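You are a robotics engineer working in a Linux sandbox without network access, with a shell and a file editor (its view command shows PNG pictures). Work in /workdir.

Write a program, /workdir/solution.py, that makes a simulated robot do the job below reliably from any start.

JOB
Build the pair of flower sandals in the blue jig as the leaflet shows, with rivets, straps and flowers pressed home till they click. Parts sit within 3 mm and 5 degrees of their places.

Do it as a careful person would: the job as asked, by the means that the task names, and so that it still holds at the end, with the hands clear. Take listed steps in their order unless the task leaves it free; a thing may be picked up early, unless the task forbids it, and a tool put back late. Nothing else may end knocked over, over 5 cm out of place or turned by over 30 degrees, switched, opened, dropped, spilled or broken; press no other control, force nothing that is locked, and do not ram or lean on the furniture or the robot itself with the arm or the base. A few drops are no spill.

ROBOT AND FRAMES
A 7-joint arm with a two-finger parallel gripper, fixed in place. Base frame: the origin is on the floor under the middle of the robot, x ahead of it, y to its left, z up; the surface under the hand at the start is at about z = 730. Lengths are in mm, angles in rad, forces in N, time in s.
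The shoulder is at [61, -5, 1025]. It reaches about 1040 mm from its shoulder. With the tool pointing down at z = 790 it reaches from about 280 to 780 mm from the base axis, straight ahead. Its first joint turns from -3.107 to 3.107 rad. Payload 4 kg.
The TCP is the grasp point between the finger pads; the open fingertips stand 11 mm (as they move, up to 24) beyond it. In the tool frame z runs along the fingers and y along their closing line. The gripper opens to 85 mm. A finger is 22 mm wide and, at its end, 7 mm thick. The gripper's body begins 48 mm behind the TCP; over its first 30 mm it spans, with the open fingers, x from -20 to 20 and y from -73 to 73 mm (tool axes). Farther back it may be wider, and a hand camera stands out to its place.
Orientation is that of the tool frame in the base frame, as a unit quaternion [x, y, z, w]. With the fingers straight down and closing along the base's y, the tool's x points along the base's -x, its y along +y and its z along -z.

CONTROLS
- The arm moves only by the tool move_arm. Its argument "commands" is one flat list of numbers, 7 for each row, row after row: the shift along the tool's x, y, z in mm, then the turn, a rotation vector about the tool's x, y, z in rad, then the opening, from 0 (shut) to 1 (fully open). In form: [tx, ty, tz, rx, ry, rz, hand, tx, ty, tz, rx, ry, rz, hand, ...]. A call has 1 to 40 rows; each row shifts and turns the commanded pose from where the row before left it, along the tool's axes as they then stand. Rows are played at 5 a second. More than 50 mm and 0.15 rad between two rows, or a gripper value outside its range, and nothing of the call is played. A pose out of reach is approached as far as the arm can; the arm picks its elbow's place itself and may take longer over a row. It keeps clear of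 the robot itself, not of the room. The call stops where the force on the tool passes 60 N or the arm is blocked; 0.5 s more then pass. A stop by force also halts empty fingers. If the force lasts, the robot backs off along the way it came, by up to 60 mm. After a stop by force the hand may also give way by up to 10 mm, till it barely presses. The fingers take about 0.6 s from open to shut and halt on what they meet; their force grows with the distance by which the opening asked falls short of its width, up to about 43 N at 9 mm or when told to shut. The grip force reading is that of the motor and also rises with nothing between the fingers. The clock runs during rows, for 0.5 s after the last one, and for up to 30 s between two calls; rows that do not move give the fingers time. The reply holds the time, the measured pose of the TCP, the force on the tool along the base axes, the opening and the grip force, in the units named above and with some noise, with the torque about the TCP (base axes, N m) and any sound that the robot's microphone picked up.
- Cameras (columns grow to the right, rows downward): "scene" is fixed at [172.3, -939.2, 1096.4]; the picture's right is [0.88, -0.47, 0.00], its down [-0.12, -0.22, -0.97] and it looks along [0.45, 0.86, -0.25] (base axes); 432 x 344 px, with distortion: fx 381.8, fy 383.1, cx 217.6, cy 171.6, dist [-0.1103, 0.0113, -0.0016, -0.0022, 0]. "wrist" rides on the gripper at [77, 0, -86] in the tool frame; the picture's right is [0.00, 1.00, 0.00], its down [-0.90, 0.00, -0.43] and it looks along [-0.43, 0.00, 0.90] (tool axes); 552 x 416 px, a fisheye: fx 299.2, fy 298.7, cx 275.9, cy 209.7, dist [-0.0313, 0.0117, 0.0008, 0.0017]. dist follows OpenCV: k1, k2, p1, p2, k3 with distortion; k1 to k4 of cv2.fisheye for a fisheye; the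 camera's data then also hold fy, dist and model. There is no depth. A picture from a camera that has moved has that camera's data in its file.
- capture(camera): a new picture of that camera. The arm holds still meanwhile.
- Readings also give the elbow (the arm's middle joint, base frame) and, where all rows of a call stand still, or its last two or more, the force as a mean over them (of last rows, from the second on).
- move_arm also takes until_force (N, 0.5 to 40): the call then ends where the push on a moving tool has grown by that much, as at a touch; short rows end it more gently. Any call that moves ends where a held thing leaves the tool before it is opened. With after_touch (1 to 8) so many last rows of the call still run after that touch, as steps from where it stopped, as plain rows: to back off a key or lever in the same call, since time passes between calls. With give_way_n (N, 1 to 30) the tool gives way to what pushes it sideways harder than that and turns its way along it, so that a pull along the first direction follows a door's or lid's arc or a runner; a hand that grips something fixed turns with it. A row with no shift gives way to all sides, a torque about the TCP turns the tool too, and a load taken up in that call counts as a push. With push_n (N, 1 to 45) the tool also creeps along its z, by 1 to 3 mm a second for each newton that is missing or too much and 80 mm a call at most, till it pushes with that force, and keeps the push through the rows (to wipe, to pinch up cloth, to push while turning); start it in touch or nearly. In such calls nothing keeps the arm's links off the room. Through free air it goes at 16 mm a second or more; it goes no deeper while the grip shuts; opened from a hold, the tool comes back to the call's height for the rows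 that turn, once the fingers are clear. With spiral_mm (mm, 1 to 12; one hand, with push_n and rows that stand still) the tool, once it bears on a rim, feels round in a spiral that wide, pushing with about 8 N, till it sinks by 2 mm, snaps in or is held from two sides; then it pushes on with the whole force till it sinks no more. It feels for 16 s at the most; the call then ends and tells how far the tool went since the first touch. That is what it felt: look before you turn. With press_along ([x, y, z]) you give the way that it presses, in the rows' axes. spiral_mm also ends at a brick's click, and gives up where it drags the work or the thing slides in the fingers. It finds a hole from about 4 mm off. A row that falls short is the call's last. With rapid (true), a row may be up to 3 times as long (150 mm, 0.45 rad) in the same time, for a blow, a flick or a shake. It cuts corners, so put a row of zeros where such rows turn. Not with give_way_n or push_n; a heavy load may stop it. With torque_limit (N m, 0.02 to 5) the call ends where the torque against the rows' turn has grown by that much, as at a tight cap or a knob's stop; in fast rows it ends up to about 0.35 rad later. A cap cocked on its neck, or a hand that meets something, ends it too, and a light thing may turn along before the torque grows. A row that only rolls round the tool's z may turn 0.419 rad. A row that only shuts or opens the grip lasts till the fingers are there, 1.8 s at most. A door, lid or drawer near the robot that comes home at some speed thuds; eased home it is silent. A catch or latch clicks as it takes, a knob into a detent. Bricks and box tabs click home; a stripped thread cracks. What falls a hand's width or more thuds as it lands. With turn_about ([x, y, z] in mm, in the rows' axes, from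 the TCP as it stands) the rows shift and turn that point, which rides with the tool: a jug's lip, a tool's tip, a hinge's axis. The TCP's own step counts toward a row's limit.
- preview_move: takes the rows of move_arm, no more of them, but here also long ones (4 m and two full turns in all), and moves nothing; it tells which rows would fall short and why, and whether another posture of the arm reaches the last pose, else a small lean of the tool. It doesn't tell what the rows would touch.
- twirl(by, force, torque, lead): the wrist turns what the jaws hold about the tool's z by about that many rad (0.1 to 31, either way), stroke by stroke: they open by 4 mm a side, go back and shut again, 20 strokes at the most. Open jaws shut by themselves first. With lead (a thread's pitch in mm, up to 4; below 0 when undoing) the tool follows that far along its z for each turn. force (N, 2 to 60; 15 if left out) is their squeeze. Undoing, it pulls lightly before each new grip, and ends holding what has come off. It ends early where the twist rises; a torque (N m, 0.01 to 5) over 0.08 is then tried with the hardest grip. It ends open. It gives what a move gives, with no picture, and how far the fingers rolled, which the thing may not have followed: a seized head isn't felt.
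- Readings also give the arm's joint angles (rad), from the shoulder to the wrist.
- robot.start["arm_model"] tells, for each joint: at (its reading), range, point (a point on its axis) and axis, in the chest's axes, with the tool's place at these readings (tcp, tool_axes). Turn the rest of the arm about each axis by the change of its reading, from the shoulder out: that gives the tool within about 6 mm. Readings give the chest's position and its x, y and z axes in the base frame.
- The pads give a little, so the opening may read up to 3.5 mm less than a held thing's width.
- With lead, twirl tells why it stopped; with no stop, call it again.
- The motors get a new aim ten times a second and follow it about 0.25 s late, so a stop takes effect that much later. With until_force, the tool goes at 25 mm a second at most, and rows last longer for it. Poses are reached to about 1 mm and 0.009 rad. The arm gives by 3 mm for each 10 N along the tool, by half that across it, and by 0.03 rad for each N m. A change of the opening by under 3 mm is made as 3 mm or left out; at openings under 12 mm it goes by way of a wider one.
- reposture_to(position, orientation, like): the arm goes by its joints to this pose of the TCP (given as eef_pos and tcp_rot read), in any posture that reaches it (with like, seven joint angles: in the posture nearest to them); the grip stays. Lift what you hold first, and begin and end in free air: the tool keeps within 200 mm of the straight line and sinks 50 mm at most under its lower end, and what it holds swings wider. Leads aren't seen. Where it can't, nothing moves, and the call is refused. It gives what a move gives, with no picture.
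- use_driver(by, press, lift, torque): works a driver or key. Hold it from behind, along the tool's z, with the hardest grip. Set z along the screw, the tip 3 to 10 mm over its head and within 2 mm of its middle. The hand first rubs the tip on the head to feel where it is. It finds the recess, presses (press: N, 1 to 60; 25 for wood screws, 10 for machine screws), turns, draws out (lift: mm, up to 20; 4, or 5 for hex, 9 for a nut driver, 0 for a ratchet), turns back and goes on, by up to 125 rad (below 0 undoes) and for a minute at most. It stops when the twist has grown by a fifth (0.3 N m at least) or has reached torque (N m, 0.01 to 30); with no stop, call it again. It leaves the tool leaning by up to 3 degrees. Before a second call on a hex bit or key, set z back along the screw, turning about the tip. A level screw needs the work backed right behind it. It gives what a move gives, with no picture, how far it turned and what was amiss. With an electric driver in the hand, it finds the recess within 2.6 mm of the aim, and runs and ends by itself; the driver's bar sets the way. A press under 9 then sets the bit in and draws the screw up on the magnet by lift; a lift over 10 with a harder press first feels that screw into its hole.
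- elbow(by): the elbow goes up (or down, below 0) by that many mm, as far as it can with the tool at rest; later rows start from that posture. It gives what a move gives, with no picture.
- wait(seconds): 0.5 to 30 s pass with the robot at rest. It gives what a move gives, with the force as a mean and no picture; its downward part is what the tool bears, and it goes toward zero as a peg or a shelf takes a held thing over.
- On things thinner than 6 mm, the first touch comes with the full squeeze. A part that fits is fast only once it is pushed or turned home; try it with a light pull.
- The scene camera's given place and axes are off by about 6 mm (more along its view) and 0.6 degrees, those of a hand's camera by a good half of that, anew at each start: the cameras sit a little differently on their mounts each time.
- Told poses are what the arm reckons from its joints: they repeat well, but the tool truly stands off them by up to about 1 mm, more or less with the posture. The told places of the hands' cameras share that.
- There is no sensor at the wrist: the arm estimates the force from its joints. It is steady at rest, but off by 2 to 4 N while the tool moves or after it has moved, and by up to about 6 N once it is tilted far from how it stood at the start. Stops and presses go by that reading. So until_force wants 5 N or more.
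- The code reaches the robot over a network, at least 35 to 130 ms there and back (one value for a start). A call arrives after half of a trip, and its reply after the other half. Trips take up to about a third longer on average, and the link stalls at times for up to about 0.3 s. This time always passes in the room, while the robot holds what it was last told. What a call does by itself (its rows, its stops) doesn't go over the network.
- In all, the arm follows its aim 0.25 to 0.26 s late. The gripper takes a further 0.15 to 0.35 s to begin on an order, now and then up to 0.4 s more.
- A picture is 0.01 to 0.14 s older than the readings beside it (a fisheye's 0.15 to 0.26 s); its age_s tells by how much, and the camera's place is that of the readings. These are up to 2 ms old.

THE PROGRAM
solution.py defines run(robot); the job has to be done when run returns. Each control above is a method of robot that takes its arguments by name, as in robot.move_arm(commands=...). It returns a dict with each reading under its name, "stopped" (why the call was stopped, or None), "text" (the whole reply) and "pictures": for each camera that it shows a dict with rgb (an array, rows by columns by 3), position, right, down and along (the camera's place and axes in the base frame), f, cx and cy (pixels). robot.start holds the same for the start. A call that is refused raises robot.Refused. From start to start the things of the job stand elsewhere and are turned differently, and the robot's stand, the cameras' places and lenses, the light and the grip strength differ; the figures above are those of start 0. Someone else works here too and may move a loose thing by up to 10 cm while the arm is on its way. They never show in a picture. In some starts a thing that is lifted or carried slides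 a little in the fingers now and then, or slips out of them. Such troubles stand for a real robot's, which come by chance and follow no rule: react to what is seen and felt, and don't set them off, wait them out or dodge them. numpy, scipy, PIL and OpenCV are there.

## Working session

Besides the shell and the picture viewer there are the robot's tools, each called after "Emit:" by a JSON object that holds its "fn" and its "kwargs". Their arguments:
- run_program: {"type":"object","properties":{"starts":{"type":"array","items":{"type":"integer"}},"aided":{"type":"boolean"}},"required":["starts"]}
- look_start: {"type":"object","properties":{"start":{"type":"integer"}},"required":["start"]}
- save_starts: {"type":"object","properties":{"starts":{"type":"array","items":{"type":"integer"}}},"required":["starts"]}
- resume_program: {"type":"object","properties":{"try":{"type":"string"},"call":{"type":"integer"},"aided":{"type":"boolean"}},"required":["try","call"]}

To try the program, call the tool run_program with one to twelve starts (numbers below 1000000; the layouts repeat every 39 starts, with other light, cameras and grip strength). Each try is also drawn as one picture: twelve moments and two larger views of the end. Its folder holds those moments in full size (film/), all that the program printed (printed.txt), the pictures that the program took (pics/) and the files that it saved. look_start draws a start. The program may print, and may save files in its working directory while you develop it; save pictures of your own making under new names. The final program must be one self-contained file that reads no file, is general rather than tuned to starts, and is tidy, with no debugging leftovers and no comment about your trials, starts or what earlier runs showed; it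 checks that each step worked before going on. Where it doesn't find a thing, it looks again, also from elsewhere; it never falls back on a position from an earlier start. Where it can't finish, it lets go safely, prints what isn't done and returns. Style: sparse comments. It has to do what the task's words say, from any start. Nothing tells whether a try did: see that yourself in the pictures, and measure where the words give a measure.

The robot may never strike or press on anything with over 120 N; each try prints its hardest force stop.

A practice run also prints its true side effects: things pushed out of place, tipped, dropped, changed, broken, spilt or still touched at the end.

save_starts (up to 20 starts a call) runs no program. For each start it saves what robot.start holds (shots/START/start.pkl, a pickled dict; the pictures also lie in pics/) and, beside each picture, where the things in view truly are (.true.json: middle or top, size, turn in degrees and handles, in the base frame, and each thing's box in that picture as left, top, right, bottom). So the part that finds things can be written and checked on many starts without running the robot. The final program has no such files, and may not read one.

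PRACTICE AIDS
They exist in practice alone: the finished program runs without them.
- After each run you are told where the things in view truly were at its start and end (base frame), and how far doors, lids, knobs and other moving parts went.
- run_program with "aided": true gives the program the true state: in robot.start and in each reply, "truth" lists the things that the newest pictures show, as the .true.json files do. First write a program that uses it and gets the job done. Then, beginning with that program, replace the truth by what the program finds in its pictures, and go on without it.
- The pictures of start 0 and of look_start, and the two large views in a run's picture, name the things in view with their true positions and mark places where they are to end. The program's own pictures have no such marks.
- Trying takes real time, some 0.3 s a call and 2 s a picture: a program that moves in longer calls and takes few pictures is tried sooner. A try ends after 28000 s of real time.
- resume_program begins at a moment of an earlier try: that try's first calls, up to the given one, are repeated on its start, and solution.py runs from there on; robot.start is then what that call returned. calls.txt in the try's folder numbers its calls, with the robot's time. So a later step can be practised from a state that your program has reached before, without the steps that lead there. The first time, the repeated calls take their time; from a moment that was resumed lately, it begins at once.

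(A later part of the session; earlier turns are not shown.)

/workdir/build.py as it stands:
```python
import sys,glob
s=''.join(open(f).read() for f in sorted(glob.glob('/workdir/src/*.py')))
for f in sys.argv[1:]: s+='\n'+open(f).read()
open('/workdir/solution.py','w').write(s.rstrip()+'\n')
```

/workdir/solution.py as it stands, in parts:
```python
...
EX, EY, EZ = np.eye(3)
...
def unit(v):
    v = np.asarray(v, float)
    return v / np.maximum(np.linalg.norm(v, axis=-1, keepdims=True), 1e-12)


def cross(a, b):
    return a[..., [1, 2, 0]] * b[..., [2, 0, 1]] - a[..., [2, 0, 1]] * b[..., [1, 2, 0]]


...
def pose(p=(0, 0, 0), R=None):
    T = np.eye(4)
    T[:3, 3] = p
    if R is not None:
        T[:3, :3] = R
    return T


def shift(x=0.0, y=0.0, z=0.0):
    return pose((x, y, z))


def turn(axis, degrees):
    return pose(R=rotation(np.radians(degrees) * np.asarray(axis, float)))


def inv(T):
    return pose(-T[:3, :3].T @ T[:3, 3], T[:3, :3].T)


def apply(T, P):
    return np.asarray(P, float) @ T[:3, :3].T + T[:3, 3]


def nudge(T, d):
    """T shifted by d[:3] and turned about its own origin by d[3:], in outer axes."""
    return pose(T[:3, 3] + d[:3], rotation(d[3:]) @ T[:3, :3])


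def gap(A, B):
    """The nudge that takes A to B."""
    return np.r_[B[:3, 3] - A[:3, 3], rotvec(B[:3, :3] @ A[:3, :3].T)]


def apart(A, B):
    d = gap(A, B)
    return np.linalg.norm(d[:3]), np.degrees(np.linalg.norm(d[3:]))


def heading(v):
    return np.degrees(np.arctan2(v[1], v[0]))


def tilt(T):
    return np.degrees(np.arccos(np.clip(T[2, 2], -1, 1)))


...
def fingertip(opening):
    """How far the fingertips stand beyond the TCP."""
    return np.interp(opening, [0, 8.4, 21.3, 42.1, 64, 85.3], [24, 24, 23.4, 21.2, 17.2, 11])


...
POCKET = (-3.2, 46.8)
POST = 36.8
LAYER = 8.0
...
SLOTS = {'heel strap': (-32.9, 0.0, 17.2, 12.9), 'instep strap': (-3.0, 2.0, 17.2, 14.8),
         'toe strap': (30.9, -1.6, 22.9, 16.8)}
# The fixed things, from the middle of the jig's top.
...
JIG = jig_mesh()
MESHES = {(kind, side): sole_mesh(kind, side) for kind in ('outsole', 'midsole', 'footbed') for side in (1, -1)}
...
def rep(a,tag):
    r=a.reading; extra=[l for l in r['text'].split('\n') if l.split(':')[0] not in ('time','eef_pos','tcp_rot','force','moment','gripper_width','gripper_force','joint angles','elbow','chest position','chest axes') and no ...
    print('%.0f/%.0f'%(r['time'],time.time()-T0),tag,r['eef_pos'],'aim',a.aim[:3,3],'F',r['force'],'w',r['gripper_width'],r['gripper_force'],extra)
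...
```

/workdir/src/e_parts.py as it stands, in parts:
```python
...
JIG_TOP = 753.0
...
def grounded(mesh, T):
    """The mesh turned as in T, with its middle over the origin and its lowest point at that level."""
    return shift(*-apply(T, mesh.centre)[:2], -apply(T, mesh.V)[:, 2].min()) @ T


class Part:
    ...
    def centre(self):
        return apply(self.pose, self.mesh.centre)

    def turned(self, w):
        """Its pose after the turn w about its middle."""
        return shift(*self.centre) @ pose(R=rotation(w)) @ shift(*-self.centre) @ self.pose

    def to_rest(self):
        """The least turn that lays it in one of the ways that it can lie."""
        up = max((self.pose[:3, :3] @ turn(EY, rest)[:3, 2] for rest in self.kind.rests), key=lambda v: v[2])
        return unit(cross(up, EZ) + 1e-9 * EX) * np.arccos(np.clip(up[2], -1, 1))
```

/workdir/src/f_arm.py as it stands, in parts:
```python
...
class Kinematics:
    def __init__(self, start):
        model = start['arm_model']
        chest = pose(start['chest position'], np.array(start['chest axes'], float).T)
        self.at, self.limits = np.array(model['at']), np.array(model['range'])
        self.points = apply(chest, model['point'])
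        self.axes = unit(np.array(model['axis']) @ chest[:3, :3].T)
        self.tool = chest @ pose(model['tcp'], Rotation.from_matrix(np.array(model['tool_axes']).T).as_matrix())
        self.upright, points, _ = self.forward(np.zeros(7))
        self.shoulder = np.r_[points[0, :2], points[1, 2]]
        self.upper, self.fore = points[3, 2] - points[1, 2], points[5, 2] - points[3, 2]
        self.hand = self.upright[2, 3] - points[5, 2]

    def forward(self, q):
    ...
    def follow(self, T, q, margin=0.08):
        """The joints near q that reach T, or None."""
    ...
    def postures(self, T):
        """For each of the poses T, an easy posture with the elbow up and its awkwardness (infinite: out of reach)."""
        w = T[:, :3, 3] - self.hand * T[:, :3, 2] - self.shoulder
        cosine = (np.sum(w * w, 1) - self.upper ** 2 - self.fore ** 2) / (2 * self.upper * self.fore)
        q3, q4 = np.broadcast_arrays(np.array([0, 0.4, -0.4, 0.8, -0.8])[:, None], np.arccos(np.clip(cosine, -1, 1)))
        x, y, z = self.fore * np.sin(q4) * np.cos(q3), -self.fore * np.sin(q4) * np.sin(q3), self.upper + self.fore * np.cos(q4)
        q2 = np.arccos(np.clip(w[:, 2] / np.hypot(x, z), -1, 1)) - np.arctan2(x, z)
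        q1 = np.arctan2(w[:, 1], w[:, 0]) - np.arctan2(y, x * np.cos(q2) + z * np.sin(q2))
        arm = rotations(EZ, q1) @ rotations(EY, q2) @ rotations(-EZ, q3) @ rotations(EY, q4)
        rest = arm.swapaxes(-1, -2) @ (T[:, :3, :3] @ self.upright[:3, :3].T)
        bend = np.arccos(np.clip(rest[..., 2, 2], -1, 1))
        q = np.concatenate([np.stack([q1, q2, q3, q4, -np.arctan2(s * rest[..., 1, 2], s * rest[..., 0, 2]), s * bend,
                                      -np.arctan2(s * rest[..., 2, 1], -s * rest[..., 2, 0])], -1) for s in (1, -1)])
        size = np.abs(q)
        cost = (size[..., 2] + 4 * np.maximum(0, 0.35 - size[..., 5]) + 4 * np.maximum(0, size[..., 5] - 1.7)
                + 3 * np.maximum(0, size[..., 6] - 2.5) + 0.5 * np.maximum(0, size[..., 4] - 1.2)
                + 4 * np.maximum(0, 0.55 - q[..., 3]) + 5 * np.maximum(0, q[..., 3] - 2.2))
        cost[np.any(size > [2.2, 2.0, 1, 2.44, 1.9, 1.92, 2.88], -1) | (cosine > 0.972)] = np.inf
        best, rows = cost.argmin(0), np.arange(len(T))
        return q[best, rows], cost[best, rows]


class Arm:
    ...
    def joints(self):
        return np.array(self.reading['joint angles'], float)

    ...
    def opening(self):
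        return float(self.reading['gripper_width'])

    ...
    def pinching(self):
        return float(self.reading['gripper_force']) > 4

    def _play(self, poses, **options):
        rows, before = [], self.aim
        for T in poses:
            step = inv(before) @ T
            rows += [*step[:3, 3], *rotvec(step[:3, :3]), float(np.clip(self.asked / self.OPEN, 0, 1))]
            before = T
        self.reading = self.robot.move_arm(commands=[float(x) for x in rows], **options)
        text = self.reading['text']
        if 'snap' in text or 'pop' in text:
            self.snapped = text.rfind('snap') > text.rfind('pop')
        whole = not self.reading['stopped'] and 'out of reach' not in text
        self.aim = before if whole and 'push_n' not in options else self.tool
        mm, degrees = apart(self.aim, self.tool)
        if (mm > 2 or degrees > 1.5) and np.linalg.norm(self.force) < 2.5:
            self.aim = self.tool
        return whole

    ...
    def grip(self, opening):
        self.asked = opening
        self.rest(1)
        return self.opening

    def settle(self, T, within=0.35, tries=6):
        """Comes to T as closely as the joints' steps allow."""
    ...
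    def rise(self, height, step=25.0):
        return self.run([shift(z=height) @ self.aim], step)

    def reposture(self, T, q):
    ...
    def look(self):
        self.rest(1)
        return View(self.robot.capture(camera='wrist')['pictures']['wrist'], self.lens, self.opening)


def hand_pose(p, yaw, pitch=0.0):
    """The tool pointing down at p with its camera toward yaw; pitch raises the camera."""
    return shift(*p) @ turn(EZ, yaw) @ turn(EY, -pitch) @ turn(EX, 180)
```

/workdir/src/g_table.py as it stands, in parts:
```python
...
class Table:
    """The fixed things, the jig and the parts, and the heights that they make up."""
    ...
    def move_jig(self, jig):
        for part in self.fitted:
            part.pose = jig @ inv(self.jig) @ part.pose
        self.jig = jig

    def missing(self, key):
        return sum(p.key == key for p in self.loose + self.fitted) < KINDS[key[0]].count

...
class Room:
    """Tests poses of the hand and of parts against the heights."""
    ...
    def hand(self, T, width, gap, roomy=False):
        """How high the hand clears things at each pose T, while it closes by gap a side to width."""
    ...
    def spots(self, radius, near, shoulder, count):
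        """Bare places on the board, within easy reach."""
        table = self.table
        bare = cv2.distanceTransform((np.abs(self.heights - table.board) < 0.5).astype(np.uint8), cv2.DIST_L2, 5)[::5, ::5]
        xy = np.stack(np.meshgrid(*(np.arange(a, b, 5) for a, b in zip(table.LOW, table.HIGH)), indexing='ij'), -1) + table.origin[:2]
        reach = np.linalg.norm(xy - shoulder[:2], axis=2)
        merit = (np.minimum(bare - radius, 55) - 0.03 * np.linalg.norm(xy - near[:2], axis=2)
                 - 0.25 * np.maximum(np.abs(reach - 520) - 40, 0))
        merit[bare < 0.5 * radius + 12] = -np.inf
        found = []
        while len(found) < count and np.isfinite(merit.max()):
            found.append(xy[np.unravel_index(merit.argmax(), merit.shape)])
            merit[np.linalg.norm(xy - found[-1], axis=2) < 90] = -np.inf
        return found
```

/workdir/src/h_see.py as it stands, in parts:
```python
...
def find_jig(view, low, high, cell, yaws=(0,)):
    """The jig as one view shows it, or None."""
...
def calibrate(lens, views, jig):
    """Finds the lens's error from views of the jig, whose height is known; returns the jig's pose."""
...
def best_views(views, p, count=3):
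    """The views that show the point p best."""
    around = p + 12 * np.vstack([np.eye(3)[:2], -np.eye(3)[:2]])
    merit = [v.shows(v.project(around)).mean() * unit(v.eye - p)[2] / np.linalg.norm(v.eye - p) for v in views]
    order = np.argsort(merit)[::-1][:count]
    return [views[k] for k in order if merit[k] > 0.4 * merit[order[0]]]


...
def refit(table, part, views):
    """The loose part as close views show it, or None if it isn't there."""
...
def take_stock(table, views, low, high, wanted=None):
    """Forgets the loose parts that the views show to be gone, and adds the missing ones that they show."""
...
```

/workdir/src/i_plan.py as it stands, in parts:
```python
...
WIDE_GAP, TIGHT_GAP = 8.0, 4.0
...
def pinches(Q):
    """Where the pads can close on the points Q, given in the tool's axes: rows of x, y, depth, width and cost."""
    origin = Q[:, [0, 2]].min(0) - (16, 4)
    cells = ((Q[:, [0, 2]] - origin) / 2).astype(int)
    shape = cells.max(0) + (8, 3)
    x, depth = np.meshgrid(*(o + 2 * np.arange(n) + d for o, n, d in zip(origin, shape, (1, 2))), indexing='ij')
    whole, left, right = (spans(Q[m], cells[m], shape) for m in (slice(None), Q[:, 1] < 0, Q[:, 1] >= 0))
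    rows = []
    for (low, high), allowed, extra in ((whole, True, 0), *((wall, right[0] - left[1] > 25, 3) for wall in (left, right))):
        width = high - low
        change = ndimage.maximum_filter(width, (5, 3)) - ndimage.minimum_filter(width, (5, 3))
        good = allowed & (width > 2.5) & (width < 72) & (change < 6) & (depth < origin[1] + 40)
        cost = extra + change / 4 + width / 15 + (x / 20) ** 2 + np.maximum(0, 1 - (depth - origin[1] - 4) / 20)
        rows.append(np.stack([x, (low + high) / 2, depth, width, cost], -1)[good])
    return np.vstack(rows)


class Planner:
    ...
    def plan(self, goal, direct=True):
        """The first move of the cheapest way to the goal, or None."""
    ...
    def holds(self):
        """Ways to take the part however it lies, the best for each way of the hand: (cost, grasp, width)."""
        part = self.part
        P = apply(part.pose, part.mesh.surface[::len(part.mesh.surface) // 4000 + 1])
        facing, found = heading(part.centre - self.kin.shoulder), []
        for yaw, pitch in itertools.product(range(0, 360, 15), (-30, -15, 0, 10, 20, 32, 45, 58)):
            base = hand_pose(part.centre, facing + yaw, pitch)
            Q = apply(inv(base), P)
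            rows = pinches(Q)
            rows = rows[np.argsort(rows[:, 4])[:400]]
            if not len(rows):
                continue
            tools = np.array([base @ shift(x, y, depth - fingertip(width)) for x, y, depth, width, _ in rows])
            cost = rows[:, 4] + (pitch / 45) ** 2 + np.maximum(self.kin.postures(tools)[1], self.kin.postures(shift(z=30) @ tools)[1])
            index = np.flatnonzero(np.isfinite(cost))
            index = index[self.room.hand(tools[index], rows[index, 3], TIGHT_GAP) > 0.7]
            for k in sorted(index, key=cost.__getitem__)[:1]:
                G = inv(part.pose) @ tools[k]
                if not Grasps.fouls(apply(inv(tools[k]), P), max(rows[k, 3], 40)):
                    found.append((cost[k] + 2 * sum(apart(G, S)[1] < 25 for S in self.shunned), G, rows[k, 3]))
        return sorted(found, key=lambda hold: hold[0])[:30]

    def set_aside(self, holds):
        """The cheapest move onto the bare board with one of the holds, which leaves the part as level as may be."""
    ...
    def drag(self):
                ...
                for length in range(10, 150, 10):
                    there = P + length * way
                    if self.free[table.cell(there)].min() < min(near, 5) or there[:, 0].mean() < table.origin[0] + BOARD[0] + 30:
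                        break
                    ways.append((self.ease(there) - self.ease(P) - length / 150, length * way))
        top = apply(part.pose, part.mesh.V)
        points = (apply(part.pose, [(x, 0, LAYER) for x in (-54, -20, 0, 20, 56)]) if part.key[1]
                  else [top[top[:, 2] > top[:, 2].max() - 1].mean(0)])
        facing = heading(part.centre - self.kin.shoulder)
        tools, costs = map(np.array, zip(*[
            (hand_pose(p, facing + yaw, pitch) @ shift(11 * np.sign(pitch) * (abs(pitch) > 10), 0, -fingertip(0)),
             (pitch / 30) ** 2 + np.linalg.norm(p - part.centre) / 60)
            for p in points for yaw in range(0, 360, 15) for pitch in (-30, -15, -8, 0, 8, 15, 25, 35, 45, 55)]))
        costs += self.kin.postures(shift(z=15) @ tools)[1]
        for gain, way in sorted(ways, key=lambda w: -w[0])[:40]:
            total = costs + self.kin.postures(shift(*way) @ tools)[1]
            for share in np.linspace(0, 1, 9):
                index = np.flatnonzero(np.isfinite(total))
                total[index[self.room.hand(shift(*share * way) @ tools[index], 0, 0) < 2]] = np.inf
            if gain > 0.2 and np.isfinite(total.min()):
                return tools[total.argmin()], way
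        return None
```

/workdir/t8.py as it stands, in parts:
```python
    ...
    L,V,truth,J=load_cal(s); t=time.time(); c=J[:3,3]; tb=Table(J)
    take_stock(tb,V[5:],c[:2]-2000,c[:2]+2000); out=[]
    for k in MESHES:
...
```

```bash
cd /workdir && python3 - <<'E'
p='src/i_plan.py'; s=open(p).read()
s=s.replace("cost = extra + change / 4 + width / 15 + (x / 20) ** 2 + np.maximum(0, 1 - (depth - origin[1] - 4) / 20)",
"cost = extra + change / 4 + np.maximum(width - 38, 0) / 15 + (x / 20) ** 2 + np.maximum(0, 3 - (depth - origin[1] - 4) / 7)")
s=s.replace("((whole, True, 0), *((wall, right[0] - left[1] > 25, 3) for wall in (left, right)))","((whole, True, 0), *((wall, right[0] - left[1] > 25, 0.5) for wall in (left, right)))")
s=s.replace("""        facing, found = heading(part.centre - self.kin.shoulder), []
        for yaw, pitch in itertools.product(range(0, 360, 15), (-30, -15, 0, 10, 20, 32, 45, 58)):
            base = hand_pose(part.centre, facing + yaw, pitch)
""","""        found = []
        for yaw, pitch in itertools.product(range(0, 360, 10), (-30, -15, -6, 0, 6, 15, 25, 35, 45, 58)):
            base = hand_pose(part.centre, yaw, pitch)
""")
s=s.replace("""        facing = heading(part.centre - self.kin.shoulder)
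        tools, costs = map(np.array, zip(*[
            (hand_pose(p, facing + yaw, pitch) @ shift(11 * np.sign(pitch) * (abs(pitch) > 10), 0, -fingertip(0)),
             (pitch / 30) ** 2 + np.linalg.norm(p - part.centre) / 60)
            for p in points for yaw in range(0, 360, 15) for pitch in (-30, -15, -8, 0, 8, 15, 25, 35, 45, 55)]))
""","""        tools, costs = map(np.array, zip(*[
            (hand_pose(p, yaw, pitch) @ shift(x, 0, -fingertip(0)), (pitch / 30) ** 2 + abs(x) / 10 + np.linalg.norm(p - part.centre) / 60)
            for p in points for yaw in range(0, 360, 10) for pitch in (-30, -15, -6, 0, 6, 15, 25, 35, 45, 55)
            for x in ((-8, 0, 8) if abs(pitch) < 10 else [11 * np.sign(pitch)])]))
""")
open(p,'w').write(s)
p='src/f_arm.py'; s=open(p).read()
s=s.replace("[2.2, 2.0, 1, 2.44, 1.9, 1.92, 2.88]","[2.2, 2.0, 1, 2.44, 1.9, 1.92, 2.95]").replace("+ 3 * np.maximum(0, size[..., 6] - 2.5)","+ 20 * np.maximum(0, size[..., 6] - 2.45) ** 2")
open(p,'w').write(s)
E
cat > src/j_pilot.py <<'E'
# ---------------------------------------------------------------- moving over the bench

class Trouble(Exception):
    """A try went amiss; the part is to be looked for around the place."""

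    def __init__(self, what, place):
        super().__init__(what)
        self.place = np.array(place)


class Pilot(Arm):
    """The arm among the things on the table. The pose of a held part is in the tool's frame."""

    def __init__(self, robot):
        super().__init__(robot)
        self.table = None
        self.held, self.held_width = None, 0.0

    @property
    def tip(self):
        return apply(self.tool, (0, 0, fingertip(self.opening)))

    def clearance(self, room, poses):
        clear = np.minimum(*(room.hand(poses, width, 0, roomy=True) for width in (self.opening, self.asked)))
        return np.minimum(clear, room.part(self.held.mesh, poses @ self.held.pose)) if self.held else clear

    def raised(self, poses, margin):
        poses = np.array(poses)
        poses[:, 2, 3] += np.maximum(0, margin - self.clearance(Room(self.table), poses))
        return poses

    def check_hold(self):
        if self.held and not (self.pinching and self.opening > self.held_width - 3):
            self.held = None
            raise Trouble('the part left the fingers', self.tip)

    def _way(self, T, q):
        """Poses that lead to T, turning as the joints do on their way to q, and lifted over what lies between."""
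        share = np.linspace(0, 1, int(np.abs(q - self.joints).max() / 0.015) + 4)
        poses = [self.kin.forward(self.joints + (q - self.joints) * s)[0] for s in share]
        first, last = gap(poses[0], self.aim), gap(poses[-1], T)
        poses = np.array([nudge(P, first + (last - first) * s) for P, s in zip(poses, share)])
        poses[:, 2, 3] = self.aim[2, 3] + (T[2, 3] - self.aim[2, 3]) * share
        margin = 14 if self.held or apart(self.aim, T)[0] < 100 else 35
        least = poses[:, 2, 3] + margin - self.clearance(Room(self.table), poses)
        poses[:, 2, 3] = np.maximum(poses[:, 2, 3], ndimage.maximum_filter1d(least, 9))
        way = [poses[0]] * (2 if poses[0, 2, 3] > self.aim[2, 3] + 3 else 0) or [self.aim]
        for P, after in zip(poses[1:], poses[2:]):
            mm, degrees = apart(way[-1], after)
            if mm > 46 or degrees > 8:
                way.append(P)
        return way + [poses[-1]] * (2 if poses[-1, 2, 3] > T[2, 3] + 3 else 0) + [T]

    def travel(self, T, toward=None):
        """Goes to T in a posture from which the pose toward is reached too."""
        toward = T if toward is None else toward
        easy = self.kin.postures(toward[None])[0][0]
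        easy = first_of(self.kin.follow(T, easy), easy)
        for attempt in range(4):
            mm, degrees = apart(self.aim, T)
            if attempt < 2:
                near = self.kin.follow(T, self.joints) if mm < 120 and degrees < 30 else None
                self.run(self._way(T, first_of(near, easy)))
            else:
                high = shift(z=110) @ T
                self.rise(max(0, high[2, 3] - self.aim[2, 3]))
                self.check_hold()
                self.reposture(high if attempt == 2 else shift(z=60) @ T, easy)
                self.run(self._way(T, first_of(self.kin.follow(T, self.joints), easy)))
            self.check_hold()
            mm, degrees = apart(self.tool, T)
            if mm < 3 and degrees < 2:
                if attempt > 1 or (self.kin.follow(toward, self.joints) is not None and abs(self.joints[2]) < 1.2):
                    return
            else:
                self.aim = self.tool
        raise Trouble('the arm did not get there', apply(T, (0, 0, 24)))

    def aimed(self, target, distance, yaw, pitch):
        """The tool's pose from which the camera sees the target from that far."""
        R = hand_pose((0, 0, 0), yaw, pitch)[:3, :3]
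        return pose(target - R @ (distance * unit((-0.21, 0, 1)) + self.lens.mount[:3, 3]), R)

    def view(self, target, distance, yaw=0, pitch=12):
        """A look at the target; yaw counts from the side that is away from the robot."""
        yaw += heading(np.asarray(target) - self.kin.shoulder)
        changes = np.array(list(itertools.product((0, 25, -25, 50, -50), range(-32, 49, 8))))
        poses = np.array([self.aimed(target, distance, yaw + a, pitch + b) for a, b in changes])
        lifted = self.raised(poses, 30)
        cost = self.kin.postures(lifted)[1] + np.abs(changes) @ (1 / 40, 1 / 12) + (lifted - poses)[:, 2, 3] / 20
        self.travel(lifted[cost.argmin()])
        return self.look()

    def lower(self, T, step=5.0, force=6):
        """Moves to T or to a touch; returns how far above T it ended."""
        self.run([T], step, until_force=force)
        self.check_hold()
        return self.tool[2, 3] - T[2, 3]

    def take(self, part, move):
        """Closes the fingers on the part, which is no longer loose from then on."""
        self.grip(max(move.width - part.kind.squeeze, 0))
        while move.rough and not self.pinching and self.asked > 0:
            self.grip(max(self.opening - 5, 0))
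        if not self.pinching or not (move.rough or abs(self.opening - move.width) < 4.5):
            raise Trouble('the fingers did not close on the part', part.centre)
        self.table.loose.remove(part)
        self.held, self.held_width = Part(part.key, inv(self.tool) @ part.pose), self.opening

    def release(self, gap=TIGHT_GAP + 1):
        """Lets go and lifts the fingers clear; returns the part where it was."""
        part, self.held = self.held, None
        part.pose = self.tool @ part.pose
        self.grip(min(self.opening + 2 * gap, self.OPEN))
        self.rise(max(apply(part.pose, part.mesh.V)[:, 2].max() + 16 - self.tip[2], 25), 15)
        return part


def first_of(value, otherwise):
    return otherwise if value is None else value


E
cat > src/k_job.py <<'E'
# ---------------------------------------------------------------- the job

class GiveUp(Exception):
    pass


@dataclasses.dataclass
class Step:
    """One part to fit: its seat is given from the part below it, or from the jig if there is none."""
    name: str
    side: int
    below: str
    seat: tuple

    @property
    def key(self):
        return (self.name, self.side if (self.name, self.side) in MESHES else 0)

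    def __str__(self):
        return f"{'left' if self.side > 0 else 'right'} {self.name}"


def leaflet():
    """The steps in their order."""
    seats = [('outsole', None, (*POCKET, 0)), ('midsole', 'outsole', (0, 0, LAYER)), ('footbed', 'midsole', (0, 0, LAYER)),
             ('cushion', 'footbed', (-POST, 0, LAYER)), ('rivet', 'footbed', (-POST, 0, LAYER + 4)),
             ('rivet', 'footbed', (POST, 0, LAYER)), *((name, 'footbed', (*slot[:2], 0)) for name, slot in SLOTS.items()),
             ('flower', 'toe strap', (0, 0, 33.4))]
    return [Step(name, side, below, (x, side * y, z)) for name, below, (x, y, z) in seats for side in (1, -1)]


def levelled(T, z):
    return shift(T[0, 3], T[1, 3], z) @ turn(EZ, heading(T[:3, 0]))


class Job:
    def __init__(self, robot):
        self.arm = Pilot(robot)
        self.table = None
        self.built = {}

    # ---- looking

    def set_table(self, jig):
        self.table = self.arm.table = Table(jig)

    def find_work(self):
        """Finds the jig, feels its height and calibrates the camera on it."""
        arm = self.arm
        for x, y in ((640, 100), (580, -100), (580, 300), (700, 50), (520, 100)):
            self.set_table(shift(x - 70, y, JIG_TOP))
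            arm.asked = arm.OPEN
            seen = find_jig(arm.view((x, y, JIG_TOP - 8), 380), (x - 260, y - 400), (x + 280, y + 400), 3, (0, -6, 6))
            if seen:
                self.set_table(levelled(seen.pose, JIG_TOP))
                place = self.table.origin
                views = [arm.view(place, *way) for way in ((230, 85, 5), (170, 0, -4), (230, -85, 5), (230, 0, 40), (270, 0, 12))]
                top = self.feel_jig()
                jig = None if top is None else calibrate(arm.lens, views, levelled(seen.pose, top))
                if jig is not None:
                    return self.set_table(jig)
        raise GiveUp('the jig was not found')

    def feel_jig(self):
        arm = self.arm
        for x, side in ((-20, 1), (-20, -1), (20, 1)):
            p = apply(self.table.jig, (x, side * POCKET[1], 0))
            T = hand_pose(p + fingertip(0) * EZ, heading(p - arm.kin.shoulder))
            arm.asked = 0
            arm.travel(shift(z=22) @ T)
            touched = arm.lower(shift(z=-12) @ T, 2) > 2.5
            top = arm.tip[2]
            arm.rise(40)
            if touched and abs(top - p[2]) < 4 + 4 * (x > 0):
                return top
        return None

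    def survey(self, wanted=None, distance=290, pitch=12):
        arm, origin = self.arm, self.table.origin
        arm.asked = arm.OPEN
        views = [arm.view(origin + (x, y, -8), distance, 0, pitch) for x, y in (
            (20, 130), (20, 390), (-170, 390), (-170, 130), (-170, -130), (-170, -390), (20, -390), (20, -130))]
        take_stock(self.table, views, origin[:2] - 999, origin[:2] + 999, wanted)

    def search(self, place, wanted, distance=250, radius=130):
        """Takes stock around the place."""
        arm = self.arm
        arm.asked = arm.OPEN
        place = np.r_[place[:2], self.table.board + 8]
        side = cross(EZ, unit(place - arm.kin.shoulder)) * radius * 0.4
        views = [arm.view(place + offset, distance, 0, pitch) for offset, pitch in ((side, 5), (0, 32), (-side, 5))]
        take_stock(self.table, views, place[:2] - radius, place[:2] + radius, wanted)
        return views

    def renew(self, part, views):
        """Brings the part's pose up to date from close views."""
        seen = refit(self.table, part, views)
        if seen is None:
            self.table.loose.remove(part)
            self.table.mistakes.append(part)
            raise Trouble('the part is not where it was', part.centre)
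        part.pose = seen.pose

    def measure_held(self, view):
        part = self.arm.held
        firm = Fit(part.mesh, part.pose, [view], [0.5, 0.7, 0.5, 0.015, 0.015, 0.04], (3, 2, 1.5, 1.2, 1, 1), riding=True)
        slides = [np.zeros(6)] + [np.r_[x, 0, z, 0, ry, 0] for x, z, ry in
                                  ((0, 5, 0), (5, 0, 0), (-5, 0, 0), (0, 0, 0.2), (0, 0, -0.2)) if firm.score < 0.65]
        slid = max((Fit(part.mesh, nudge(part.pose, d), [view], [4, 1, 4, 0.03, 0.2, 0.06], (6, 4, 3, 2, 1.5, 1.2, 1, 1), riding=True)
                    for d in slides), key=lambda fit: fit.score)
        best = slid if slid.score > firm.score + 0.05 else firm
        if best.score > 0.4:
            part.pose = best.pose
        return best.score > 0.4

    def measure_work(self, view, step):
        """Brings the jig and the part below the step's seat up to date."""
        arm, table = self.arm, self.table
        held = [(arm.held.mesh, view.tool @ arm.held.pose)] if arm.held else []
        fit = Fit(JIG, table.jig, [view], [2, 2, 0.6, 0.004, 0.004, 0.02], (5, 3, 2, 1.5, 1.2, 1), screens=held + table.screens(table.jig[:3, 3]))
        if fit.score < 0.4:
            return False
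        table.move_jig(levelled(fit.pose, (fit.pose[2, 3] + table.origin[2]) / 2))
        below = self.built.get((step.below, step.side))
        if below:
            fit = Fit(below.mesh, below.pose, [view], [0.5, 0.5, 0.3, 0.003, 0.003, 0.008], (2, 1.5, 1.2, 1),
                      screens=held + table.screens(below.centre, below))
            if fit.score > 0.45 and fit.share > 0.3:
                below.pose = levelled(fit.pose, below.pose[2, 3])
        return True

    def refind_jig(self):
        jig = self.table.jig
        for yaw in (0, 60, -60):
            view = self.arm.view(jig[:3, 3], 300, yaw, 0)
            seen = find_jig(view, jig[:2, 3] - 230, jig[:2, 3] + 230, 3, heading(jig[:3, 0]) + np.arange(-30, 31, 5))
            if seen:
                return self.table.move_jig(levelled(seen.pose, self.table.origin[2]))

    def seat(self, step):
        below = self.built.get((step.below, step.side))
        return (below.pose if below else self.table.jig) @ shift(*step.seat)

    # ---- handling

    def pick(self, part, move, planner):
        """Looks from two sides and takes the part. False if the grasp has to be planned anew."""
        arm = self.arm
        arm.asked = min(move.width + 2 * move.gap + 6 * move.rough, arm.OPEN)
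        tool = part.pose @ move.grasp
        above = arm.raised([shift(z=30) @ tool], 14)[0]
        aside = arm.raised([above @ shift(x, y) for x, y in ((-55, 0), (-25, 45), (-25, -45), (15, 50), (15, -50), (0, 0))], 16)
        cost = arm.kin.postures(aside)[1] + 0.3 * np.arange(len(aside)) + (aside[:, 2, 3] - above[2, 3]) / 15
        views = []
        for T in (aside[cost.argmin()], above):
            arm.travel(T, tool)
            views.append(arm.look())
        self.renew(part, views)
        planned, tool = tool, part.pose @ move.grasp
        clear = planner.room.hand(tool[None], move.width, move.gap)[0]
        if clear < -1.2 or apart(planned, tool)[1] > 8 or arm.kin.follow(tool, arm.joints, 0.05) is None:
            return False
        arm.run([shift(z=above[2, 3] - planned[2, 3]) @ tool])
        height = arm.lower(tool, force=6 if tool[2, 2] < -0.9 else 8)
        if height > 3:
            raise Trouble('the fingers met something', part.centre)
        if arm.reading['stopped']:
            arm.rise(0.6)
        arm.take(part, move)
        arm.rise(14, 7)
        arm.check_hold()
        return True

    def put_aside(self, move):
        """Sets the held part down on the board."""
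        arm = self.arm
        tool = move.target @ inv(arm.held.pose)
        arm.travel(shift(z=14) @ tool, tool)
        if not move.rough and self.measure_held(arm.look()):
            better = move.target @ inv(arm.held.pose)
            if Room(self.table).hand(better[None], arm.opening, TIGHT_GAP)[0] > -3 and arm.kin.follow(better, arm.joints) is not None:
                tool = better
                arm.run([shift(z=10) @ tool])
        arm.lower(shift(z=-8) @ tool, 3, 6 if tool[2, 2] < -0.9 else 8)
        part = arm.release(move.gap + 1)
        part.pose = part.turned(part.to_rest())
        part.pose = shift(*part.centre[:2], self.table.board) @ grounded(part.mesh, part.pose)
        self.table.loose.insert(0, part)

    def put_back(self):
        """Sets the held part down, as it can't be fitted in this hold."""
        arm = self.arm
        planner = Planner(arm.kin, self.table, Part(arm.held.key, arm.tool @ arm.held.pose))
        move = planner.set_aside([(0, inv(arm.held.pose), arm.opening)])
        if move is None:
            raise GiveUp('there is no room to set a part down')
        self.put_aside(move)

    def insert(self, step, move):
        """Brings the held part onto its seat. Returns the seat, or None if the part is still in the hand."""
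        arm, part = self.arm, self.arm.held
        kind, spin = part.kind, inv(self.seat(step)) @ move.target
        spin[:3, 3] = 0
        for x, y in ((0, 0), (0, 0), (0.9, 0), (-0.9, 0), (0, 0.9), (0, -0.9)):
            tool = self.seat(step) @ spin @ inv(part.pose)
            arm.travel(shift(z=kind.entry + 8) @ tool, tool)
            view = arm.look()
            if not self.measure_held(view):
                return None
            if not self.measure_work(view, step):
                self.refind_jig()
                continue
            seat = self.seat(step) @ spin
            tool = seat @ inv(part.pose)
            if (Room(self.table).hand((shift(z=kind.short) @ tool)[None], arm.opening, TIGHT_GAP)[0] < -1.2
                    or arm.kin.follow(tool, arm.joints, 0.05) is None):
                return None
            arm.settle(shift(*seat[:3, :2] @ (x, y)) @ shift(z=kind.entry + 2.5) @ tool)
            end = -1.5 if kind.clicks else kind.short - 0.5
            height = arm.lower(shift(z=end - kind.entry - 2.5) @ arm.aim, 2) + end
            if height < kind.entry - 1.2 or not arm.reading['stopped']:
                if height > kind.short + 2:
                    arm.lower(shift(z=end - height) @ arm.aim, 2, 11)
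                return seat
            arm.rise(8)
        return None

    def is_seated(self, step, part, seat, slack):
        """Looks whether the part sits on its seat, up to slack too high, and notes its pose."""
        view = self.arm.look()
        before = self.table.jig
        self.measure_work(view, step)
        moved = self.table.jig @ inv(before)
        seat = moved @ seat
        fit = Fit(part.mesh, shift(z=1) @ seat, [view], [2, 2, 1.5, 0.04, 0.04, 0.04], (4, 3, 2, 1.5, 1.2, 1), screens=self.table.screens(seat[:3, 3], part))
        d = gap(seat, fit.pose)
        good = fit.score > 0.45 and np.hypot(d[0], d[1]) < 2.5 and d[2] < slack and np.degrees(np.linalg.norm(d[3:])) < 1.5 + 1.3 * slack
        part.pose = levelled(fit.pose, seat[2, 3]) if part.key[1] and good else seat
        return good

    def press(self, part, spot, force):
        """Presses on the part with the fingertips; returns how far above its place it is then."""
        arm = self.arm
        *point, opening = spot
        p = apply(part.pose, point)
        arm.asked = opening
        yaws = heading(part.pose[:3, 0]) + np.arange(0, 360, 180 if opening else 30)
        ways = np.array(list(itertools.product(yaws, (0, 5, -5, 10, -10, 16, -16))))
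        tools = np.array([hand_pose(p, *way) @ shift(z=-fingertip(opening)) for way in ways])
        cost = (arm.kin.postures(shift(z=-4) @ tools)[1] + arm.kin.postures(shift(z=20) @ tools)[1] + np.abs(ways[:, 1]) / 4
                + (1 - tools[:, :3, 0] @ arm.tool[:3, 0]) * 2 + 99 * (Room(self.table, part).hand(tools, opening, 0) < 1.5))
        tool = tools[cost.argmin()]
        arm.grip(opening)
        arm.travel(shift(z=9) @ tool, tool)
        arm.settle(shift(z=6) @ tool, 0.6, 2)
        height = arm.lower(shift(z=-25) @ arm.aim, 5 if force > 20 else 2, min(force, 40)) - 19
        if force > 40 and not arm.snapped:
            arm.run([shift(z=-0.3 * force) @ arm.tool], 2)
        arm.run([shift(z=25) @ tool], 15)
        return height

    def finish(self, step, seat, gap):
        """Lets go of the part on its seat and presses it home."""
        arm, table = self.arm, self.table
        part = arm.release(gap)
        kind = part.kind
        table.fitted.append(part)
        part.pose = seat
        if self.is_seated(step, part, seat, 5 if kind.clicks else 1.5):
            if not kind.clicks or arm.snapped:
                return part
        elif kind.clicks or not self.is_seated(step, part, part.pose, 6):
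            table.fitted.remove(part)
            raise Trouble('the part is not on its seat', part.centre)
        for force, spot in itertools.product((40, 50) if kind.clicks else (12, 20), kind.presses):
            height = self.press(part, spot, force)
            if arm.snapped and kind.clicks and abs(height) < 2.5:
                return part
            if not kind.clicks and abs(height) < 1.5:
                arm.grip(60)
                if self.is_seated(step, part, part.pose, 2):
                    return part
        table.fitted.remove(part)
        raise Trouble('the part did not go home', part.centre)

    def drag(self, part, tool, way):
        arm = self.arm
        arm.asked = 0
        arm.travel(shift(z=18) @ tool, tool)
        if arm.lower(shift(z=-7) @ tool, 2.5, 7) > 1.5:
            arm.run([shift(*way) @ arm.aim], 8, push_n=10, press_along=(-arm.aim[2, :3]).tolist())
        arm.rise(35)
        self.table.loose.remove(part)
        self.search(part.centre + 0.8 * way, part.key)

    def try_step(self, step, shunned):
        """One try at a step, or one move toward it. True once the part is fitted."""
        arm, table = self.arm, self.table
        for distance, pitch in ((290, 12), (240, 25), (340, 0)):
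            if not any(p.key == step.key for p in table.loose):
                self.survey(step.key, distance, pitch)
        parts = [p for p in table.loose if p.key == step.key]
        if not parts:
            raise GiveUp(f'no {step.name} was found')
        for part in parts:
            planner = Planner(arm.kin, table, part, shunned)
            move = planner.plan(self.seat(step))
            if move:
                break
        else:
            part = parts[0]
            if not part.inspected:
                part.inspected = True
                views = self.search(part.centre, step.key, 200, 90)
                if part in table.loose:
                    self.renew(part, views)
                return False
            planner = Planner(arm.kin, table, part, shunned)
            move, pull = planner.set_aside(planner.holds()), planner.drag()
            if pull and (move is None or (bool(part.key[1]) + len(shunned)) % 2):
                self.drag(part, *pull)
                return False
            if move is None:
                raise GiveUp(f'the {step.name} is out of reach')
        shunned.append(move.grasp)
        if not self.pick(part, move, planner):
            return False
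        if not move.final:
            self.put_aside(move)
            shunned.pop()
            return False
        arm.snapped = False
        seat = self.insert(step, move)
        if seat is None:
            self.put_back()
            return False
        self.built[step.name, step.side] = self.finish(step, seat, TIGHT_GAP + 1)
        return True

    def recover(self, step, trouble):
        arm = self.arm
        if arm.held:
            return self.put_back()
        arm.grip(min(arm.opening + 8, arm.OPEN))
        arm.rise(40)
        self.search(trouble.place, step.key)

    def do(self, step):
        seat = self.seat(step)[:3, 3]
        self.table.loose.sort(key=lambda p: np.linalg.norm(p.centre - seat))
        shunned, trouble = [], None
        for _ in range(24):
            try:
                if trouble:
                    self.recover(step, trouble)
                trouble = None
                if self.try_step(step, shunned):
                    return
            except Trouble as new:
                trouble = new
        raise GiveUp(f'the {step} could not be fitted')

    def stand_clear(self):
        arm = self.arm
        if arm.held:
            arm.held, part = None, arm.held
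            arm.lower(shift(z=self.table.bench - arm.tip[2]) @ arm.aim)
            arm.held = part
            arm.release()
        arm.rise(120)


def run(robot):
    job, steps = Job(robot), leaflet()
    try:
        job.find_work()
        job.survey()
        while steps:
            job.do(steps[0])
            steps.pop(0)
    except (GiveUp, Trouble) as why:
        print(f"Stopped: {why}. Not done: {', '.join(map(str, steps))}.")
    job.stand_clear()
E
cat > dbg.py <<'E'
import pickle as _pk, time as _time, os as _os
np.set_printoptions(precision=1, suppress=True, linewidth=200)
_LOG = []; _T0 = _time.time(); _S = {'arm': None, 'pic': 0, 'calls': 0}
def note(*a):
    arm = _S['arm']; t = arm.reading.get('time', 0) if arm else 0
    with open('log.txt', 'a') as f: print('%4.0f c%d' % (t, _S['calls']), *a, file=f)
def ps(T): return '%s y%.1f t%.1f' % (T[:3, 3], heading(T[:3, 0]), tilt(T))
def hs(T): return '%s yaw %.0f pitch %.0f' % (T[:3, 3], heading(T[:3, 0]), np.degrees(np.arcsin(T[2, 0])))
def ds(A, B):
    d = gap(A, B); return '%s %s' % (d[:3], np.degrees(d[3:]))
class _Robot:
    def __init__(s, r): s._r = r
    def __getattr__(s, n):
        v = getattr(s._r, n)
        if n in ('start', 'Refused') or not callable(v): return v
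        def call(**k):
            out = v(**k); _S['calls'] += 1
            extra = [l for l in out['text'].split('\n') if l.split(':')[0] not in ('time', 'eef_pos', 'tcp_rot', 'force', 'moment', 'gripper_width', 'gripper_force', 'joint angles', 'elbow', 'chest position', 'chest axes', 'mean force', 'taken') and not l.startswith('joints allow') and 'as much as was asked' not in l and l.strip()]
            if extra or n not in ('move_arm', 'capture'): note('      !', n, [e[:170] for e in extra])
            return out
        return call
def _wrap(cls, name, after=None, before=None):
    f = getattr(cls, name) if cls else globals()[name]
    def g(*a, **k):
        b = before(*a, **k) if before else None
        r = f(*a, **k)
        if after: after(r, b, *a, **k)
        return r
    if cls: setattr(cls, name, g)
    else: globals()[name] = g
def _looked(v, b, arm):
    _S['pic'] += 1; v.n = _S['pic']
    cv2.imwrite('v%03d.jpg' % v.n, np.clip(v.rgb[..., ::-1], 0, 255).astype(np.uint8), [1, 96])
    _pk.dump(('view', v.n, v.tool, v.opening, v.focal, v.centre, v.dist, arm.lens.mount, arm.lens.error), open('events.pkl', 'ab'))
def ev(tag, key, T, views, score): _pk.dump(('fit', tag, key, T, [v.n for v in views], score), open('events.pkl', 'ab'))
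def state(job): _pk.dump(('state', _S['calls'], job.table.origin, job.table.jig, [(p.key, p.pose) for p in job.table.loose], [(p.key, p.pose) for p in job.table.fitted], {k: job.table.fitted.index(p) for k, p in job.built.items() if p in job.table.fitted}, job.arm.lens.mount, job.arm.lens.error), open('events.pkl', 'ab'))
_wrap(Arm, 'look', _looked)
_wrap(Job, 'find_work', lambda r, b, j: note('jig', ps(j.table.jig), 'lens', j.arm.lens.error[:3, 3]))
_wrap(Job, 'feel_jig', lambda r, b, j: note('felt', r))
_wrap(Job, 'refind_jig', lambda r, b, j: note('REFIND jig', ps(j.table.jig)))
def _stock(r, b, table, views, low, high, wanted=None):
    note('stock v%d' % views[0].n, wanted, 'gone', [(p.key, p.centre.round()) for p in b if p not in table.loose], 'new', ['%s %s t%.0f %.2f' % (p.key, p.centre.round(), tilt(p.pose), p.score) for p in table.loose if p not in b], 'missing', [k for k in MESHES if table.missing(k)])
    for p in table.loose:
        if p not in b: ev('stock', p.key, p.pose, best_views(views, p.centre), p.score)
_wrap(None, 'take_stock', _stock, lambda table, *a, **k: list(table.loose))
def _refit(r, b, table, part, views):
    note('  refit v%d' % views[-1].n, part.key, ('%.2f %s moved %s' % (r.score, ps(r.pose), ds(part.pose, r.pose))) if r else 'NOT SEEN'); ev('refit', part.key, (r or part).pose, views, r.score if r else 0)
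_wrap(None, 'refit', _refit)
_wrap(Job, 'do', None, lambda j, s: (note('== STEP', s, 'q', j.arm.joints, 'wall %.0f' % (_time.time() - _T0)), state(j)))
_wrap(Job, 'pick', lambda r, b, *a: r or note('  REPLAN'), lambda j, p, m, pl: note(' pick', p.key, 'final' if m.final else 'rough' if m.rough else 'stage', hs(p.pose @ m.grasp), 'w%.0f g%.0f' % (m.width, m.gap), '->', hs(m.target @ m.grasp)))
_wrap(Job, 'drag', None, lambda j, p, t, w: note(' DRAG', p.key, hs(t), w))
_wrap(Job, 'put_back', None, lambda j: note(' PUT BACK'))
_wrap(Pilot, 'take', lambda r, b, a, p, m: note('  grip %.1f of %.1f f%.0f' % (a.opening, m.width, a.reading['gripper_force']), 'off', ds(inv(m.grasp), a.held.pose)))
_wrap(Pilot, 'lower', lambda r, b, a, T, step=5, force=6: note('  lower f%d left %.1f %s F%s xy%s w%.1f' % (force, r, 'STOP' if a.reading['stopped'] else '', a.force, (a.tool - T)[:2, 3], a.opening)))
_wrap(Arm, 'settle', lambda r, b, a, T, *k: note('  settle', ds(T, a.tool)))
_Fit = Fit; _FITS = []
class Fit(_Fit):
    def __init__(s, mesh, T, views, *a, **k):
        super().__init__(mesh, T, views, *a, **k); s.mesh, s.start = mesh, T; _FITS.append(s); del _FITS[:-12]
def _held(r, b, j, v):
    p = j.arm.held; note('  held v%d' % v.n, r, ['%.2f' % f.score for f in _FITS], 'share %.2f' % _FITS[0].share, ds(b, p.pose), 'loose', ds(b, max(_FITS[1:], key=lambda f: f.score).pose)); ev('held', p.key, v.tool @ p.pose, [v], max(f.score for f in _FITS))
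_wrap(Job, 'measure_held', _held, lambda j, v: (_FITS.clear(), j.arm.held.pose)[1])
def _work(r, b, j, v, s):
    note('  work v%d' % v.n, *['%.2f/%.2f %s' % (f.score, f.share, ds(f.start, f.pose)) for f in _FITS]); ev('jig', None, _FITS[0].pose, [v], _FITS[0].score)
    if len(_FITS) > 1: ev('below', j.built[s.below, s.side].key, _FITS[1].pose, [v], _FITS[1].score)
    _S['v'] = v
_wrap(Job, 'measure_work', _work, lambda *a: _FITS.clear())
_wrap(Job, 'is_seated', lambda r, b, j, s, p, seat, slack: (note('  seated', r, '%.2f/%.2f' % (_FITS[-1].score, _FITS[-1].share), ds(shift(z=-1) @ _FITS[-1].start, _FITS[-1].pose)), ev('seated', p.key, _FITS[-1].pose, [_S['v']], _FITS[-1].score)))
_wrap(Job, 'press', lambda r, b, j, p, spot, f: note('  press', f, 'height %.1f' % r, 'snapped', j.arm.snapped))
_N = {'trouble': []}
def _tr(s, what, place): note(' TROUBLE', what, np.array(place).round()); _N['trouble'].append(what.replace('the ', ''))
_wrap(Trouble, '__init__', None, _tr)
_run = run
def run(robot):
    r = _Robot(robot); init = Job.__init__
    def mine(j, robot): init(j, robot); _S['arm'] = j.arm; _S['job'] = j
    Job.__init__ = mine
    try: (globals().get('custom') or _run)(r)
    except Exception:
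        import traceback; note(traceback.format_exc()); print(traceback.format_exc()[-400:])
    j = _S['job']
    try: state(j); j.arm.asked = 85; j.arm.view(j.table.jig[:3, 3] + (0, 0, 20), 200, 0, 25)
    except Exception: pass
    print('fitted', len(j.table.fitted), 't %.0f wall %.0f' % (j.arm.reading['time'], _time.time() - _T0), _N['trouble'])
E
cat > short.py <<'E'
_leaflet = leaflet
def leaflet(): return _leaflet()[:2]
E
python3 build.py dbg.py short.py && python3 -c "
exec(open('solution.py').read()); print([str(s) for s in _leaflet()])"
```

```text
['left outsole', 'right outsole', 'left midsole', 'right midsole', 'left footbed', 'right footbed', 'left cushion', 'right cushion', 'left rivet', 'right rivet', 'left rivet', 'right rivet', 'left heel strap', 'right heel strap', 'left instep strap', 'right instep strap', 'left toe strap', 'right toe strap', 'left flower', 'right flower']
```

Emit:
{"fn": "run_program", "kwargs": {"starts": [2]}}

```text
start 2: the program ran to its end; ended at 659 s after 520 calls; force stops 0; side effects: none; picture: runs/012_start2/film.png
truly, at the start (base frame, mm): left outsole middle [585.0, 175.0, 755.0], turned -90.0 degrees; left midsole middle [585.0, 275.0, 743.0], turned -90.0 degrees; left footbed middle [609.0, 390.0, 743.0], turned 4.0 degrees; heel cushion middle [370.0, 60.0, 749.0], turned -90.0 degrees; right outsole middle [585.0, -165.0, 755.0], turned -90.0 degrees; right midsole middle [538.0, -266.0, 743.0], turned 113.0 degrees; right footbed middle [535.0, -454.0, 741.0], turned -31.0 degrees; heel cushion middle [370.0, -50.0, 749.0], turned -90.0 degrees; sole rivet middle [471.0, 137.0, 743.0], turned 53.0 degrees; sole rivet middle [469.0, -186.0, 743.0], turned 99.0 degrees;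 toe strap middle [401.0, 127.0, 748.0], turned -5.0 degrees; flower button middle [309.0, -104.0, 741.0], turned -153.0 degrees; instep strap middle [386.0, 272.0, 747.0], turned 20.0 degrees; heel strap middle [412.0, 416.0, 747.0], turned -123.0 degrees; sole rivet middle [443.0, 69.0, 743.0], turned -16.0 degrees; sole rivet middle [430.0, -75.0, 743.0], turned -90.0 degrees
truly, at the end (base frame, mm): left outsole middle [585.0, 178.0, 755.0], turned -105.0 degrees; left midsole middle [585.0, 275.0, 743.0], turned -90.0 degrees; left footbed middle [609.0, 390.0, 743.0], turned 3.0 degrees; heel cushion middle [370.0, 60.0, 749.0], turned -90.0 degrees; right outsole middle [585.0, -165.0, 755.0], turned -90.0 degrees; right midsole middle [538.0, -266.0, 743.0], turned 113.0 degrees; right footbed middle [535.0, -454.0, 741.0], turned -31.0 degrees; heel cushion middle [370.0, -50.0, 749.0], turned -90.0 degrees; sole rivet middle [471.0, 137.0, 743.0], turned 53.0 degrees; sole rivet middle [469.0, -186.0, 743.0], turned 99.0 degrees; toe strap middle [401.0, 127.0, 748.0], turned -5.0 degrees; flower button middle [309.0, -104.0, 741.0], turned -154.0 degrees; instep strap middle [386.0, 272.0, 747.0], turned 20.0 degrees; heel strap middle [412.0, 416.0, 747.0], turned -124.0 degrees; sole rivet middle [443.0, 69.0, 743.0], turned -17.0 degrees; sole rivet middle [430.0, -75.0, 743.0], turned -90.0 degrees
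Stopped: the left outsole could not be fitted. Not done: left outsole, right outsole.
fitted 0 t 659 wall 691 ['fingers did not close on part', 'fingers did not close on part', 'fingers did not close on part', 'fingers did not close on part', 'fingers did not close on part', 'fingers did not close on part', 'fingers did not close on part', 'fingers did not close on part', 'fingers did not close on part', 'fingers did not close on part', 'fingers did not close on part', 'fingers did not close on part', 'part left fingers', 'fingers did not close on part', 'fingers did not close on part', 'fingers did not close on part', 'part left fingers', 'fingers did not close on part', 'fingers did not close on part', 'fingers did not close on part', 'fingers did not close on part', 'fingers did not close on part', 'fingers did not close on part', 'fingers did not close on part']
```

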